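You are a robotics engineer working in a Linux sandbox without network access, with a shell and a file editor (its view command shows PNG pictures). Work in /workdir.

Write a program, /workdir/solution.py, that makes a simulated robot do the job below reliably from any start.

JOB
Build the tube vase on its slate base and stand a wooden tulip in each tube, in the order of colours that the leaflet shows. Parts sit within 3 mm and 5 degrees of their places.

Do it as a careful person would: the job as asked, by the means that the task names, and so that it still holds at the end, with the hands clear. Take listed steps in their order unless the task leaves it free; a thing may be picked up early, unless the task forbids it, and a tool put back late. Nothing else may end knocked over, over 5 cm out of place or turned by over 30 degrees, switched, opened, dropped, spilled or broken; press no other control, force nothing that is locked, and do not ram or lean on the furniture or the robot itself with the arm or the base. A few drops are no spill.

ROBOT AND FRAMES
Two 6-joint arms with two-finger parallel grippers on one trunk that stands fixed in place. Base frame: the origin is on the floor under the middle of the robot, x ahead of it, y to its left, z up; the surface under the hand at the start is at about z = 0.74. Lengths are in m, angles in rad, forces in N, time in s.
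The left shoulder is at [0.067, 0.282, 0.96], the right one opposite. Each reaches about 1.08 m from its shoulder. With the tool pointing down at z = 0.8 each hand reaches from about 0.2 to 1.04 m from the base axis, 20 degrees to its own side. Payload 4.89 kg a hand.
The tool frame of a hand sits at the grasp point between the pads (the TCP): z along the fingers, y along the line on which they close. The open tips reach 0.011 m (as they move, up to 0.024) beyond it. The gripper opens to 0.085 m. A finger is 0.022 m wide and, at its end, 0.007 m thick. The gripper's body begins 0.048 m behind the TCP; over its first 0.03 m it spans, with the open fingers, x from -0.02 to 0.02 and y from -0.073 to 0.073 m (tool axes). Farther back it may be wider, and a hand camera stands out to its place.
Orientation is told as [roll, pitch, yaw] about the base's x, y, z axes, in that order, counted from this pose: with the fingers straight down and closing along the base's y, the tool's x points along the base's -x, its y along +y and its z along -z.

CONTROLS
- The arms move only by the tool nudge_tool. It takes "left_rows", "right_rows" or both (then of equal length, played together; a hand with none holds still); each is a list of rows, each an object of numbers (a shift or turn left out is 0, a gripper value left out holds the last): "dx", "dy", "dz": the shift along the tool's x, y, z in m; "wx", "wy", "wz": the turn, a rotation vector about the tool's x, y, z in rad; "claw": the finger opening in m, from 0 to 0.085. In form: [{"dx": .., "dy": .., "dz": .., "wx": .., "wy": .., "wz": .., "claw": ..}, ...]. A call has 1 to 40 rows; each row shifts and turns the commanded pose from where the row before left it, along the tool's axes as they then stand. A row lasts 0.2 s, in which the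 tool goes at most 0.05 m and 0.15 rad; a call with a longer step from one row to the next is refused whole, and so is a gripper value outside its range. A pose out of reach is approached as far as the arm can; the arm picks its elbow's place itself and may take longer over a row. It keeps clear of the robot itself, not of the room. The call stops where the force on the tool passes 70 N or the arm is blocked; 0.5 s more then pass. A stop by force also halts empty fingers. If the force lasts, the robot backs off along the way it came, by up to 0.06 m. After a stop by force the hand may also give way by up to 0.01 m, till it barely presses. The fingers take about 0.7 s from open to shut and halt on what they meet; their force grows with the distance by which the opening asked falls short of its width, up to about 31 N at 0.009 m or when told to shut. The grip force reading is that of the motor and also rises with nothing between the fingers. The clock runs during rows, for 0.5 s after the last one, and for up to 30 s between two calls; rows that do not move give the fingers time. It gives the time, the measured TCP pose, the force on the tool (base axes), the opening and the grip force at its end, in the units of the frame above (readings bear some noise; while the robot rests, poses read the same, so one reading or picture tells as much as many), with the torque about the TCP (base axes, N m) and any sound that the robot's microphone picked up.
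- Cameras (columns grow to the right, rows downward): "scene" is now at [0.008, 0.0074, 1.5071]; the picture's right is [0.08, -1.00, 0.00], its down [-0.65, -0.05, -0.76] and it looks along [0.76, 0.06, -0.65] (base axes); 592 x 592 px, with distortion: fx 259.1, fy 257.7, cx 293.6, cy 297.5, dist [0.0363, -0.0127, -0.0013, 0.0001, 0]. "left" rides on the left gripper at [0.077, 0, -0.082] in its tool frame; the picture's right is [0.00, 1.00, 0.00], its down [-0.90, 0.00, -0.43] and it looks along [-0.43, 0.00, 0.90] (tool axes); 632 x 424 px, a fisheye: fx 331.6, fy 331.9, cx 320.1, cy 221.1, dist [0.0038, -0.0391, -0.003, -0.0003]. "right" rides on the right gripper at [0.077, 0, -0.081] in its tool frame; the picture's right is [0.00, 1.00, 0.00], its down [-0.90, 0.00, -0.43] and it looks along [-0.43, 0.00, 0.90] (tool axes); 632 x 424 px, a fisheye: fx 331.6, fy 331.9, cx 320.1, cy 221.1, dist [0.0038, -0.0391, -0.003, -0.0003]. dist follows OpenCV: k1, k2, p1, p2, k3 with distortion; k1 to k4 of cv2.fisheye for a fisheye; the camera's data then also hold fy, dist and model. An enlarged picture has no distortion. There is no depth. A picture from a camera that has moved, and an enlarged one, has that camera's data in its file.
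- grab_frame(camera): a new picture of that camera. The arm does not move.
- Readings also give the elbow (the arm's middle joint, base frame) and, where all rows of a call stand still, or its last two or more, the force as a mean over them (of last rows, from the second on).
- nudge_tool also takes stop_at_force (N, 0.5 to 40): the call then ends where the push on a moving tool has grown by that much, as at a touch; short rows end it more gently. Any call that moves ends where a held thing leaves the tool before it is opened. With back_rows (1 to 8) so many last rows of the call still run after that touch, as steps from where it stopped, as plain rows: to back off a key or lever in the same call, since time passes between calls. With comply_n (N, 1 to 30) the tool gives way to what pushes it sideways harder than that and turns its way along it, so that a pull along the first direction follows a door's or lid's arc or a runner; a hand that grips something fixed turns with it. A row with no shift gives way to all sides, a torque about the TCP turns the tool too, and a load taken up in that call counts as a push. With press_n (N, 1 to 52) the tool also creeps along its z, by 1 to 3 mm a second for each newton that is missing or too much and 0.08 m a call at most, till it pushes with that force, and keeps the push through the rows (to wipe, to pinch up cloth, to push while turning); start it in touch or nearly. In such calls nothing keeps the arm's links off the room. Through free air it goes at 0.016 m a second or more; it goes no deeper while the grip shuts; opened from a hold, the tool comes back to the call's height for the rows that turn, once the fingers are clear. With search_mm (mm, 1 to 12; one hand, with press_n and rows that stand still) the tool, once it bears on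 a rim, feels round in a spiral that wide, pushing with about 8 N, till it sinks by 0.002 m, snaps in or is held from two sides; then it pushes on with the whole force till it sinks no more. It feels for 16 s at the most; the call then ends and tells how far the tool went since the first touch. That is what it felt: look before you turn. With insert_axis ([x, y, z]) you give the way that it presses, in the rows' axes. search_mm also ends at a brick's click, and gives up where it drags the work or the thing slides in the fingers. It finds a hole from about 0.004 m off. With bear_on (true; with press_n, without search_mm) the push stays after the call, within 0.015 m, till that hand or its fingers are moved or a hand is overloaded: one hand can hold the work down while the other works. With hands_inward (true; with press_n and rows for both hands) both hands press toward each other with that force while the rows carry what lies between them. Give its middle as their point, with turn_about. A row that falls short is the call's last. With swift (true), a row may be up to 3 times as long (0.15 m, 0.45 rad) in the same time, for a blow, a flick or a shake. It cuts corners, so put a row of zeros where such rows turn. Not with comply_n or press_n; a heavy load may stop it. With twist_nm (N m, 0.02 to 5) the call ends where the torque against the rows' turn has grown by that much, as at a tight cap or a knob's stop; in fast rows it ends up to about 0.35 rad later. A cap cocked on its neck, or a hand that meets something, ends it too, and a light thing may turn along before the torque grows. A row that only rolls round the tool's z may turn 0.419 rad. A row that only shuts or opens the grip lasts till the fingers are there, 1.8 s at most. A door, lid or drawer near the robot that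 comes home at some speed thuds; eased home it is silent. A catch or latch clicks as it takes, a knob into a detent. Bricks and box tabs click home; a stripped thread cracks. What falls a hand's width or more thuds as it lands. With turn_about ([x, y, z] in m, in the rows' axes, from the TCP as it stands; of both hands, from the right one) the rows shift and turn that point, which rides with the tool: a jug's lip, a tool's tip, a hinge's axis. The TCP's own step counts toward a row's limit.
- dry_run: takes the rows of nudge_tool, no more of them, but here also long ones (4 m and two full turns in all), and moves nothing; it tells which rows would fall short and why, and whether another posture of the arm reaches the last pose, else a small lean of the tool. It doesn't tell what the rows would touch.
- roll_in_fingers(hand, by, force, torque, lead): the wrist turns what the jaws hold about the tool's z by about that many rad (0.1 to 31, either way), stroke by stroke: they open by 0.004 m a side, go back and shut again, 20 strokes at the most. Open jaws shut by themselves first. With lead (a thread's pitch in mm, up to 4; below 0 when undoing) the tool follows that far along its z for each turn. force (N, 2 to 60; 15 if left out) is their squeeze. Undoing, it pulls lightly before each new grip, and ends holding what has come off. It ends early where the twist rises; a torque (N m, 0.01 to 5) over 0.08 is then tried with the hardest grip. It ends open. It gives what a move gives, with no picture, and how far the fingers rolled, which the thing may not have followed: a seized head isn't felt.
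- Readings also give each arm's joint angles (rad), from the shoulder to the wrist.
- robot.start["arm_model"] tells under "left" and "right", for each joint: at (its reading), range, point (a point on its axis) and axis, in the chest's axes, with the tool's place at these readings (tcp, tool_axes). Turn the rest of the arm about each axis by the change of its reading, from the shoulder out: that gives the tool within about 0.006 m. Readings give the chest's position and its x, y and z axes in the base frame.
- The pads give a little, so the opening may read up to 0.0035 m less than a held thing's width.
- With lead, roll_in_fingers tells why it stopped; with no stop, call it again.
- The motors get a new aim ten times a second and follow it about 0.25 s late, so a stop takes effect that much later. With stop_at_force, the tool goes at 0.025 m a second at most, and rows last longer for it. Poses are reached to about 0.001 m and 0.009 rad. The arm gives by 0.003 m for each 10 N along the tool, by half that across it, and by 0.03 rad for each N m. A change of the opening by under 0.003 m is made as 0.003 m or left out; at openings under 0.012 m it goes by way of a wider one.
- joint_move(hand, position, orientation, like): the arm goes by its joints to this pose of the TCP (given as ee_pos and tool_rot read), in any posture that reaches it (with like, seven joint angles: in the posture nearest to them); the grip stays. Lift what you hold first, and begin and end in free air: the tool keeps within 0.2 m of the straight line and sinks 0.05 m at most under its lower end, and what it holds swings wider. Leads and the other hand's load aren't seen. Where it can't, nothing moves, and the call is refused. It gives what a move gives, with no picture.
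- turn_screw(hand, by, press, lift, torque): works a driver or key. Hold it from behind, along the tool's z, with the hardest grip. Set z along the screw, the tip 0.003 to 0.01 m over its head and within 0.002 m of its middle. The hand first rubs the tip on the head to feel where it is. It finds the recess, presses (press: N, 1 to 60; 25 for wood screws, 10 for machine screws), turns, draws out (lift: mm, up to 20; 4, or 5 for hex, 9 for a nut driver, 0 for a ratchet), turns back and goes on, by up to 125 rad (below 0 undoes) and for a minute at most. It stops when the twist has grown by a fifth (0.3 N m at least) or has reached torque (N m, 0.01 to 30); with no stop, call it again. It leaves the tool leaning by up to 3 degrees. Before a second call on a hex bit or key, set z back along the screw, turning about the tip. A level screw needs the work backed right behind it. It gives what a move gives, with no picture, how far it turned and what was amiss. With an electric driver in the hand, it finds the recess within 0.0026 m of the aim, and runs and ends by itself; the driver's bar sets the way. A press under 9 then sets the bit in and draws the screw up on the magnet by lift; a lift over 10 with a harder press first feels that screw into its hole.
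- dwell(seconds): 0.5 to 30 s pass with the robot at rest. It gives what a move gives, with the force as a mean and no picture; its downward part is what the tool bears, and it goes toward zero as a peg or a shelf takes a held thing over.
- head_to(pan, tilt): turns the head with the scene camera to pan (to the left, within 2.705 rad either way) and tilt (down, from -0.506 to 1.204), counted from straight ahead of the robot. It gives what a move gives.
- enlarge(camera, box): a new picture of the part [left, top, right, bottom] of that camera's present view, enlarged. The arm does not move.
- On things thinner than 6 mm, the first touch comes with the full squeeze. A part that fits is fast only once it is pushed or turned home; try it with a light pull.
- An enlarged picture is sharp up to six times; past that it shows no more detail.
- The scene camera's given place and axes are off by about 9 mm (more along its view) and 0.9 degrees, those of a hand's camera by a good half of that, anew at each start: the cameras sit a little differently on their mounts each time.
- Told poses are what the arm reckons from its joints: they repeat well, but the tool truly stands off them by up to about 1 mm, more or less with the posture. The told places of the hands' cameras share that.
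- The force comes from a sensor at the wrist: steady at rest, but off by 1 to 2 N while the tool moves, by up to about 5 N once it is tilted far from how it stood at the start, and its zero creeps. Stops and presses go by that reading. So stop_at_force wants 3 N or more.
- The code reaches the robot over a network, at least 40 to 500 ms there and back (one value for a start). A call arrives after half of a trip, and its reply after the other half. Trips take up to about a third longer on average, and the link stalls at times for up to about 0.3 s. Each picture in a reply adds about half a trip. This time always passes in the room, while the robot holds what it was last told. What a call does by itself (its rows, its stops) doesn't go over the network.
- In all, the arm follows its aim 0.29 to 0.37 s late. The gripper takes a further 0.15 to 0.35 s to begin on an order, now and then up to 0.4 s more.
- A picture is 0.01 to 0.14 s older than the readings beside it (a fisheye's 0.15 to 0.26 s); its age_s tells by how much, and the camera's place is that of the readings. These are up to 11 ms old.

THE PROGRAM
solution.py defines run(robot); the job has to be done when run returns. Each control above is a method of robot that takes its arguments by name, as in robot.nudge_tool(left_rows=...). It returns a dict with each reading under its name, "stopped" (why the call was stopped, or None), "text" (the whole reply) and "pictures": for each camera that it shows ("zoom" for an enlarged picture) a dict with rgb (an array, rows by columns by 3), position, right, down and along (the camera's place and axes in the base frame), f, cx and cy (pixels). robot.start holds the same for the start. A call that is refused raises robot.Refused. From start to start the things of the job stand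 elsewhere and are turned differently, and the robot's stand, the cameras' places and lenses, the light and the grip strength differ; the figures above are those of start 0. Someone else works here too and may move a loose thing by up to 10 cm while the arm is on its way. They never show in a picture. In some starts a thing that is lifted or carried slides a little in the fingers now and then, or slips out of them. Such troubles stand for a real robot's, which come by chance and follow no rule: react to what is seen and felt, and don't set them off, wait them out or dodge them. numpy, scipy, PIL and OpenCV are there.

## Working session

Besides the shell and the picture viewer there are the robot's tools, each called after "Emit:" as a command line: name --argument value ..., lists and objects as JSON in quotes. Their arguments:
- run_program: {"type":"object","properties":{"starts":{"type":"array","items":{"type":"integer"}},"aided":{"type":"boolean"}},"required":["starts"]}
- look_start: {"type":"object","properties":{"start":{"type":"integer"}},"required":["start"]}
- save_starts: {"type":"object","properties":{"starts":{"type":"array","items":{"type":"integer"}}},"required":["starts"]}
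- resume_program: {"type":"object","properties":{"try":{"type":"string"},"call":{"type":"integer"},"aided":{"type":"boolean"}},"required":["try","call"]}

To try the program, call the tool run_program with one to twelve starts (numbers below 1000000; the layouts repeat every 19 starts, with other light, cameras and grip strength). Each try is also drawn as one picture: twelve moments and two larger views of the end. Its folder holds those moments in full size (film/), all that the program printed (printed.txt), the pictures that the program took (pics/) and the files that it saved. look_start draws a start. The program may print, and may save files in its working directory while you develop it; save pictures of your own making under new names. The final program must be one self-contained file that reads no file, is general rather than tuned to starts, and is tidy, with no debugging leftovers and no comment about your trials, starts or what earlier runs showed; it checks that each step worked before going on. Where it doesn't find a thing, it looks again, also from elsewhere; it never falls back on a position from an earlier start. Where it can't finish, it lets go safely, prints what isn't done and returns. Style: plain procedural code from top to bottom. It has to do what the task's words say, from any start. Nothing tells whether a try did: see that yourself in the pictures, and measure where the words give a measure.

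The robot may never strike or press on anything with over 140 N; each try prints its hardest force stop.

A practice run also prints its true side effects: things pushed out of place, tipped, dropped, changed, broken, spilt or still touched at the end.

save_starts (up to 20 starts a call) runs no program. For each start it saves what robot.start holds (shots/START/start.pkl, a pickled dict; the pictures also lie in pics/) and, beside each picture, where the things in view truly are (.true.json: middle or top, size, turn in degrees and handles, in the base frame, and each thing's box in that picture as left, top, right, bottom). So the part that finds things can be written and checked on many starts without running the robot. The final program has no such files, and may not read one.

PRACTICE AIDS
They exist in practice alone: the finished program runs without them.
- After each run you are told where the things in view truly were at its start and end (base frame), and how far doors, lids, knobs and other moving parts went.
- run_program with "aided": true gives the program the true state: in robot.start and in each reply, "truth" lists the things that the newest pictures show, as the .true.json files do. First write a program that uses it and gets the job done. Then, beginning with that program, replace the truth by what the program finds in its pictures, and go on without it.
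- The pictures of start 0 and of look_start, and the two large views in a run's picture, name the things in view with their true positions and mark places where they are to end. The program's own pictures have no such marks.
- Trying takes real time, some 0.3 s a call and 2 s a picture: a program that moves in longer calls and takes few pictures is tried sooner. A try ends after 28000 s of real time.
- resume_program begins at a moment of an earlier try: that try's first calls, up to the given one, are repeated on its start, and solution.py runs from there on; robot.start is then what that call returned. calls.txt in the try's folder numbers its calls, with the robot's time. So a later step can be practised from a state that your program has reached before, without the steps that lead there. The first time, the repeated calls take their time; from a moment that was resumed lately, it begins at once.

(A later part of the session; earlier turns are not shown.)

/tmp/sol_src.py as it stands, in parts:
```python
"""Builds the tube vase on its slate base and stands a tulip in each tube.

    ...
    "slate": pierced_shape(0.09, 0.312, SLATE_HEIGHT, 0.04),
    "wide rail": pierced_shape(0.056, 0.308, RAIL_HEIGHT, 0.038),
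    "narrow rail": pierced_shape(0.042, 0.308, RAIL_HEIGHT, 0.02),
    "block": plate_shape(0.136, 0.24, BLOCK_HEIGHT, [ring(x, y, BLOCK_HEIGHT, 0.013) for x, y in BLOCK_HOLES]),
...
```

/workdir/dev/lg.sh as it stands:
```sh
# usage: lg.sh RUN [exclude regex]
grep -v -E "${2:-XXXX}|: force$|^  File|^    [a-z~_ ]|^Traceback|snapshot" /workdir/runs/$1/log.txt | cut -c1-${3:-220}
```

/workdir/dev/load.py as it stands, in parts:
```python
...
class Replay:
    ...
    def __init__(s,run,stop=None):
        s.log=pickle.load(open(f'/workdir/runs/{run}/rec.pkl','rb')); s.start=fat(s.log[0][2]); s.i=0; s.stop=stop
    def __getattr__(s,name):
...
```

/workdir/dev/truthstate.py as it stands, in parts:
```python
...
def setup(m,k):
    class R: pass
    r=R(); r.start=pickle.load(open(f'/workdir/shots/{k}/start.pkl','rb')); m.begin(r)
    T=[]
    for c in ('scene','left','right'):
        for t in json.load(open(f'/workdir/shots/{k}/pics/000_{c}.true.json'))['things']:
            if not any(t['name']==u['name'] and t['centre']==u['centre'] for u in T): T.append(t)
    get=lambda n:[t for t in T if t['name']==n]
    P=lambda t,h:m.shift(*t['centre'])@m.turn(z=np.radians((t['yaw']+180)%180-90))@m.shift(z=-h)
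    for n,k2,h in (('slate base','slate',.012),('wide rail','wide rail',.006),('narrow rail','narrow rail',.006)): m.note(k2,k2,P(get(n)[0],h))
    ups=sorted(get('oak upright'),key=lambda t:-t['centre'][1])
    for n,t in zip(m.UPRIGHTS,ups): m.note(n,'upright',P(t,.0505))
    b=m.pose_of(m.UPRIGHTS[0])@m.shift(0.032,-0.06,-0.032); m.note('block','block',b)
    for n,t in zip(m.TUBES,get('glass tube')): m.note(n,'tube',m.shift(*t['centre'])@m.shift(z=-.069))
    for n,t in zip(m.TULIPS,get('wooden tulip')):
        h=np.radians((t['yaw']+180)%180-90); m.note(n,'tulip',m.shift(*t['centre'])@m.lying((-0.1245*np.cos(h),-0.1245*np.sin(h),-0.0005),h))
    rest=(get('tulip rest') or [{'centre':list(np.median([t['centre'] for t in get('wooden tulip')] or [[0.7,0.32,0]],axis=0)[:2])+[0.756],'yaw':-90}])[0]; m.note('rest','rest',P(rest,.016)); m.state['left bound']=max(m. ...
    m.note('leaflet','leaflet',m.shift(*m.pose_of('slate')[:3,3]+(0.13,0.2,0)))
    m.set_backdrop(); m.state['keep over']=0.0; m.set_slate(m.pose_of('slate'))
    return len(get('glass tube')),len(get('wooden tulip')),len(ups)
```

View /workdir/v/a.png

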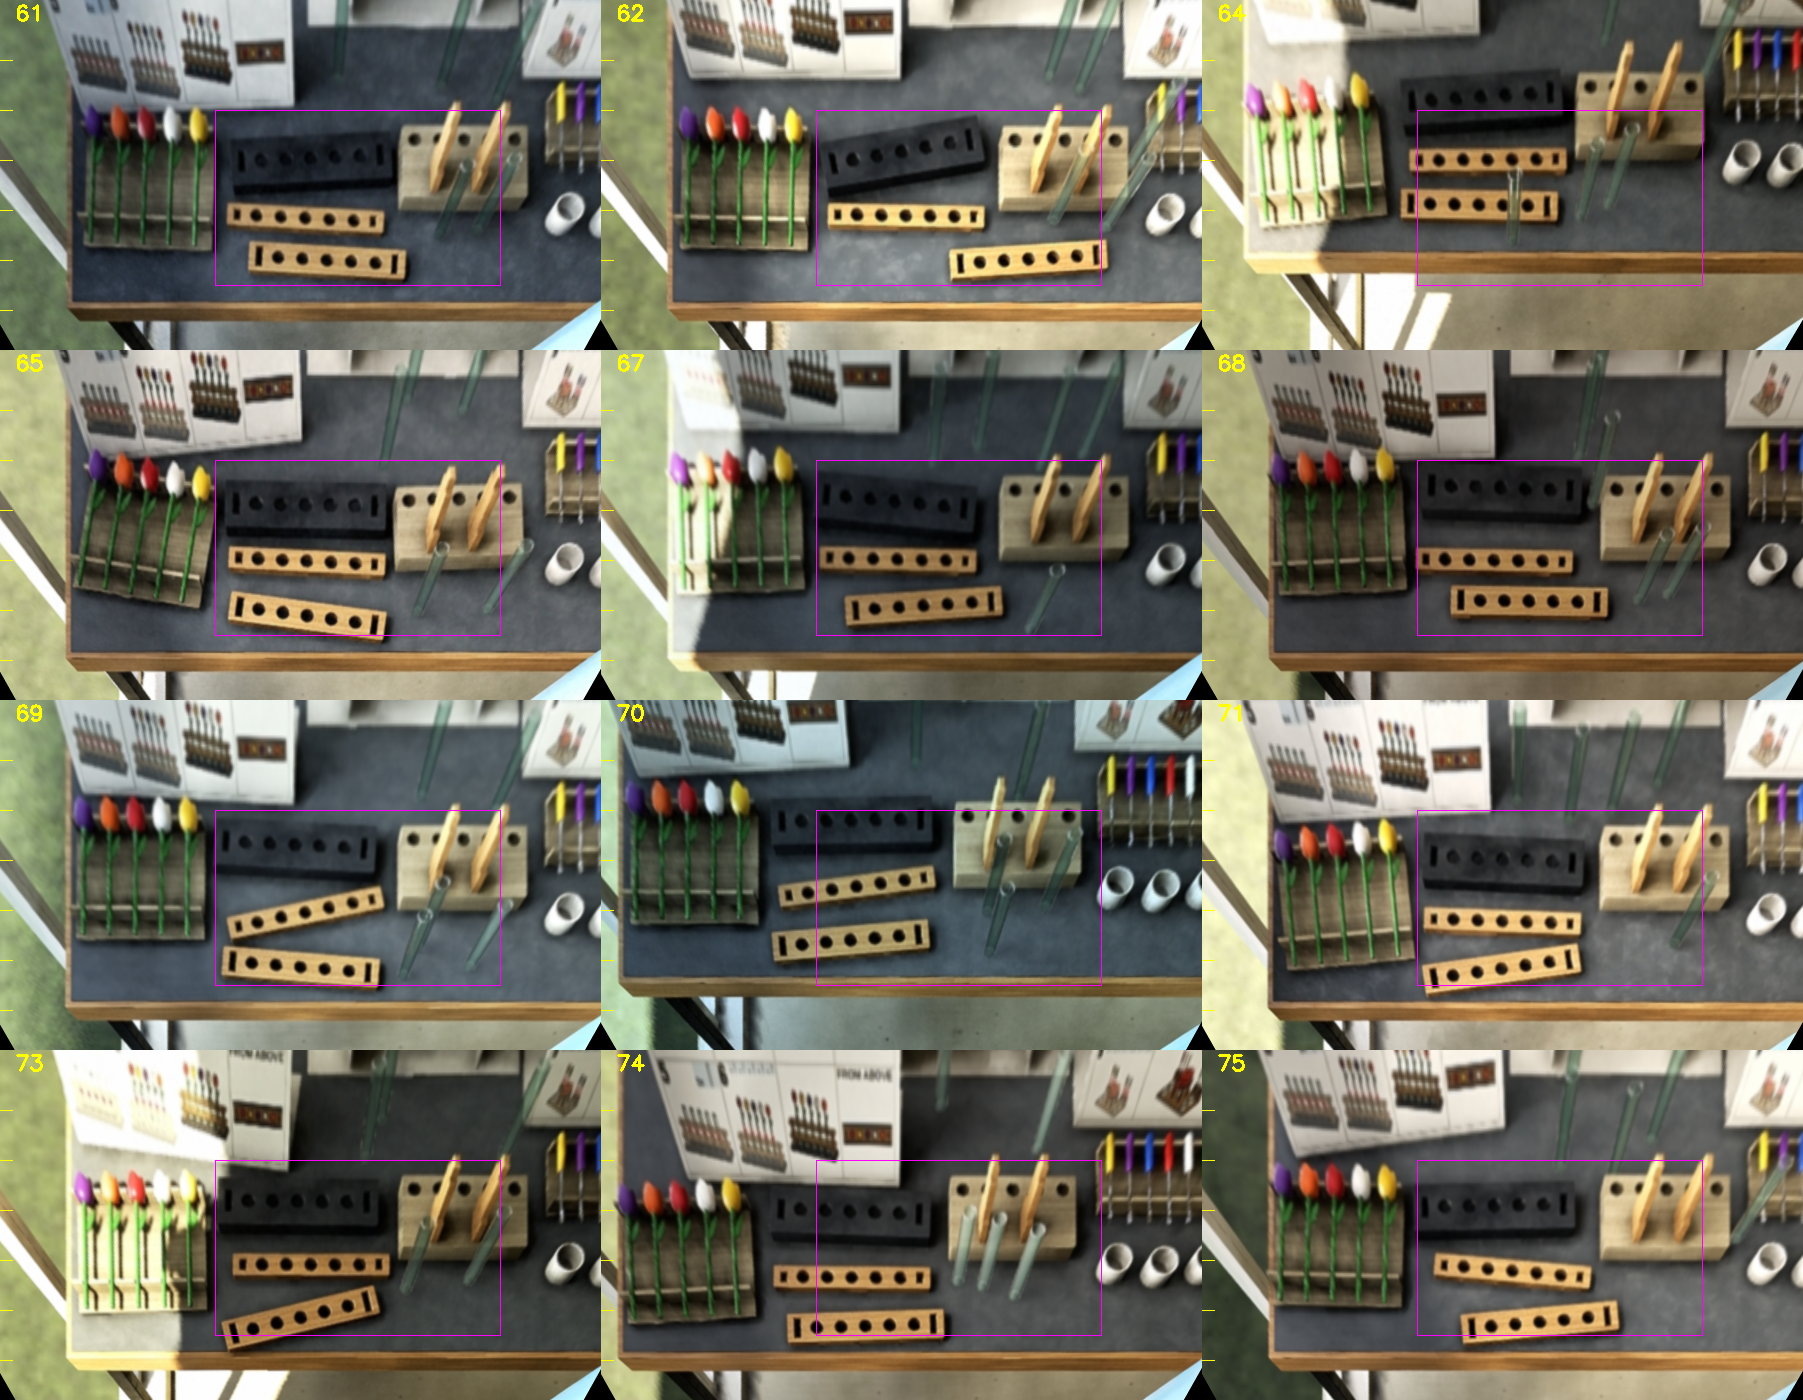

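```bash
cd /workdir/dev && cat > e2.py <<'P'
from load import *
for run in sys.argv[1:]:
    log=pickle.load(open(f'/workdir/runs/{run}/rec.pkl','rb')); last={}
    for i,(n,kw,r) in enumerate(log):
        for t in r.get('truth') or []:
            if t['name'] in ('wide rail','narrow rail','slate base','tulip rest') and t['centre'][2]<0.757:
                p=last.get(t['name'])
                if p and np.linalg.norm(np.subtract(p[1]['centre'],t['centre']))>0.008: print(run,t['name'],p[0],'->',i,p[1]['centre'],p[1]['yaw'],'->',t['centre'],t['yaw'])
                last[t['name']]=(i,t)
P
python e2.py 011_start44 018_start44 018_start39 012_start39 011_start38 012_start40 012_start41 018_start80 018_start0 012_start47 012_start53 010_start21; sh lg.sh 018_start44 "side|watch|vase|hold|lowered" | sed -n 18,50p; grep -n "" ../runs/018_start39/calls.txt | sed -n 166,176p | cut -c1-200
```

```text
011_start44 narrow rail 171 -> 172 [0.762, 0.007, 0.746] -82.0 -> [0.668, 0.026, 0.746] -78.0
018_start39 wide rail 168 -> 169 [0.579, 0.0, 0.746] -88.0 -> [0.577, 0.07, 0.746] -88.0
018_start39 wide rail 169 -> 170 [0.577, 0.07, 0.746] -88.0 -> [0.577, 0.095, 0.746] -89.0
#61 tulip [0.7495 0.3745 0.7672] [0.9996 -0.0268 -0.0009] [0.4872 0.4044] [0.3145 0.1807]
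#61 tulip [0.7505 0.4244 0.7675] [0.9999 -0.0156 0.0011] [0.6598 0.5134] [0.3528 0.1666]
#61 plan 0.5928 (first upright right) ([-0.0145 -0.5005 0] -0.0282)
#63 spot first upright [0.1797 0.4455 -0.0048 0.0005 -0.001 14.12] 0.8531 E(-0.4 0.0 0.1 tilt 0)
#68 spot first upright [-0.3055 -0.0331 -0.012 -0.001 -0.0019 0.4036] 0.807 E(-0.7 0.0 0.1 tilt 0)
#74 gap 0.012 39.4 [0.6 -0.8 1.3]
#75 place 0.4844 ([0.0098 -0.4932 0] 0.0199)
#91 misfit 0.6284 0.8989 0.004893
#96 seated first upright [1.424 -0.0651 -0.3318] 0.1538 0.8427 E(1.1 -1.4 -1.2 tilt 0)
#96 plan 0.08482 (second upright right) ([-0.0083 -0.2501 0] -0.03209)
#99 spot second upright [0.4311 -0.3196 -0.0021 0.0036 -0.0001 6.867] 0.8564 E(-0.9 -0.5 0.2 tilt 0)
#104 spot second upright [-0.5733 -0.279 -0.0108 -0.0005 -0.0032 -9.415] 0.9185 E(-1.4 -0.7 0.2 tilt 0)
#110 gap 0.012 40.1 [-0.1 0 0.7]
#111 place 0.007726 ([0.005 -0.2547 0] 0.01935)
#127 misfit 0.2898 11.58 0.004075
#128 searched [0.3 0 -10.5] [-0.6 -0.1 1.6]
#131 misfit 0.2324 0.9016 0.004379
#136 seated second upright [1.816 -0.0515 0.5267] 0.1266 0.8545 E(0.5 -1.4 -0.4 tilt 0)
#136 plan 1.453 (wide rail right) ([-0.3996 0.0168 0] 1.529)
#139 spot wide rail [-0.836 -0.9477 0.0215 0.0007 -0.0001 -0.4989] 0.8546 E(-1.3 -1.8 -1.2 tilt 0)
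#144 spot wide rail [-0.0947 0.118 -0.0049 0.0053 -0.0001 0.6985] 0.9242 E(-1.4 -1.7 -1.2 tilt 0)
#150 gap 0.056 39.6 [-0.4 -1.2 3.5]
#151 place 0.6552 ([0.3999 0.0081 0] -1.551)
#168 misfit 0.8092 -0.2496 0.00176
#173 seated wide rail [0.5889 -0.4749 0.6805] 0.2519 0.7838 E(-0.1 -0.5 -0.7 tilt 0)
#173 plan 1.297 (narrow rail left) ([-0.3961 -0.056 0] -1.43)
#174 astray 0.005792 0.009143
#176 spot narrow rail [-0.197 0.3105 0.0274 -0.0133 -0.0001 0.0493] 0.8212 E(-0.6 -0.1 -1.2 tilt 0)
#181 spot narrow rail [0.1467 0.2688 0.0066 -0.0108 -0 0.0195] 0.8163 E(-0.5 0.2 -1.2 tilt 0)
#187 gap 0.042 40 [-1.8 -0.1 4.3]
#188 place 0.3865 ([-0.3959 -0.0077 0] -1.551)
#204 misfit 0.5744 -0.0552 0.002132
#209 seated narrow rail [0.1075 0.2315 0.6416] 0.4536 0.7193 E(-0.0 -0.0 -0.7 tilt 0)
166:166 233.6 s nudge_tool
167:167 239.2 s nudge_tool
168:168 239.3 s enlarge
169:169 241.4 s nudge_tool
170:170 242.6 s nudge_tool
171:171 243.8 s nudge_tool
172:172 244.9 s nudge_tool
173:173 245.1 s enlarge
174:174 246.4 s nudge_tool
175:175 247.6 s nudge_tool
176:176 248.7 s nudge_tool
```

```bash
cd /workdir && grep -c "" runs/018_start44/log.txt; grep -n -E "TROUBLE|leads|examined" runs/018_start44/log.txt runs/018_start80/log.txt | cut -c1-250; cat runs/018_start44/printed.txt | head -20; cat dev/t11.py
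```

```text
289
The vase is built and the tulips stand in the leaflet's order.
from truthstate import *
import time,multiprocessing as mp
def go(k):
    m=module(); m.ECHO=False
    try: out=[str(k),str(setup(m,k))]; t0=time.time()
    except Exception as e: return f'{k} {e!r}'
    for names,place in m.steps():
        ns=[n for n in names if n not in m.state['places'] and n in m.state['things']]
        if not ns: continue
        p=m.best_plan(ns,m.seat_of(place))
        if p is None: out.append('NONE:'+ns[0]); n=ns[0]
        else: n=p[0]; out.append(p[1][0]+'%.1f'%float(m.LOG[-1].split()[2]))
        m.state['places'][n]=place; m.set_slate(m.pose_of('slate'))
    return ' '.join(out)+' %.0fs'%(time.time()-t0)
if __name__=='__main__':
    for l in mp.Pool(2).map(go,eval(sys.argv[1])): print(l)
```

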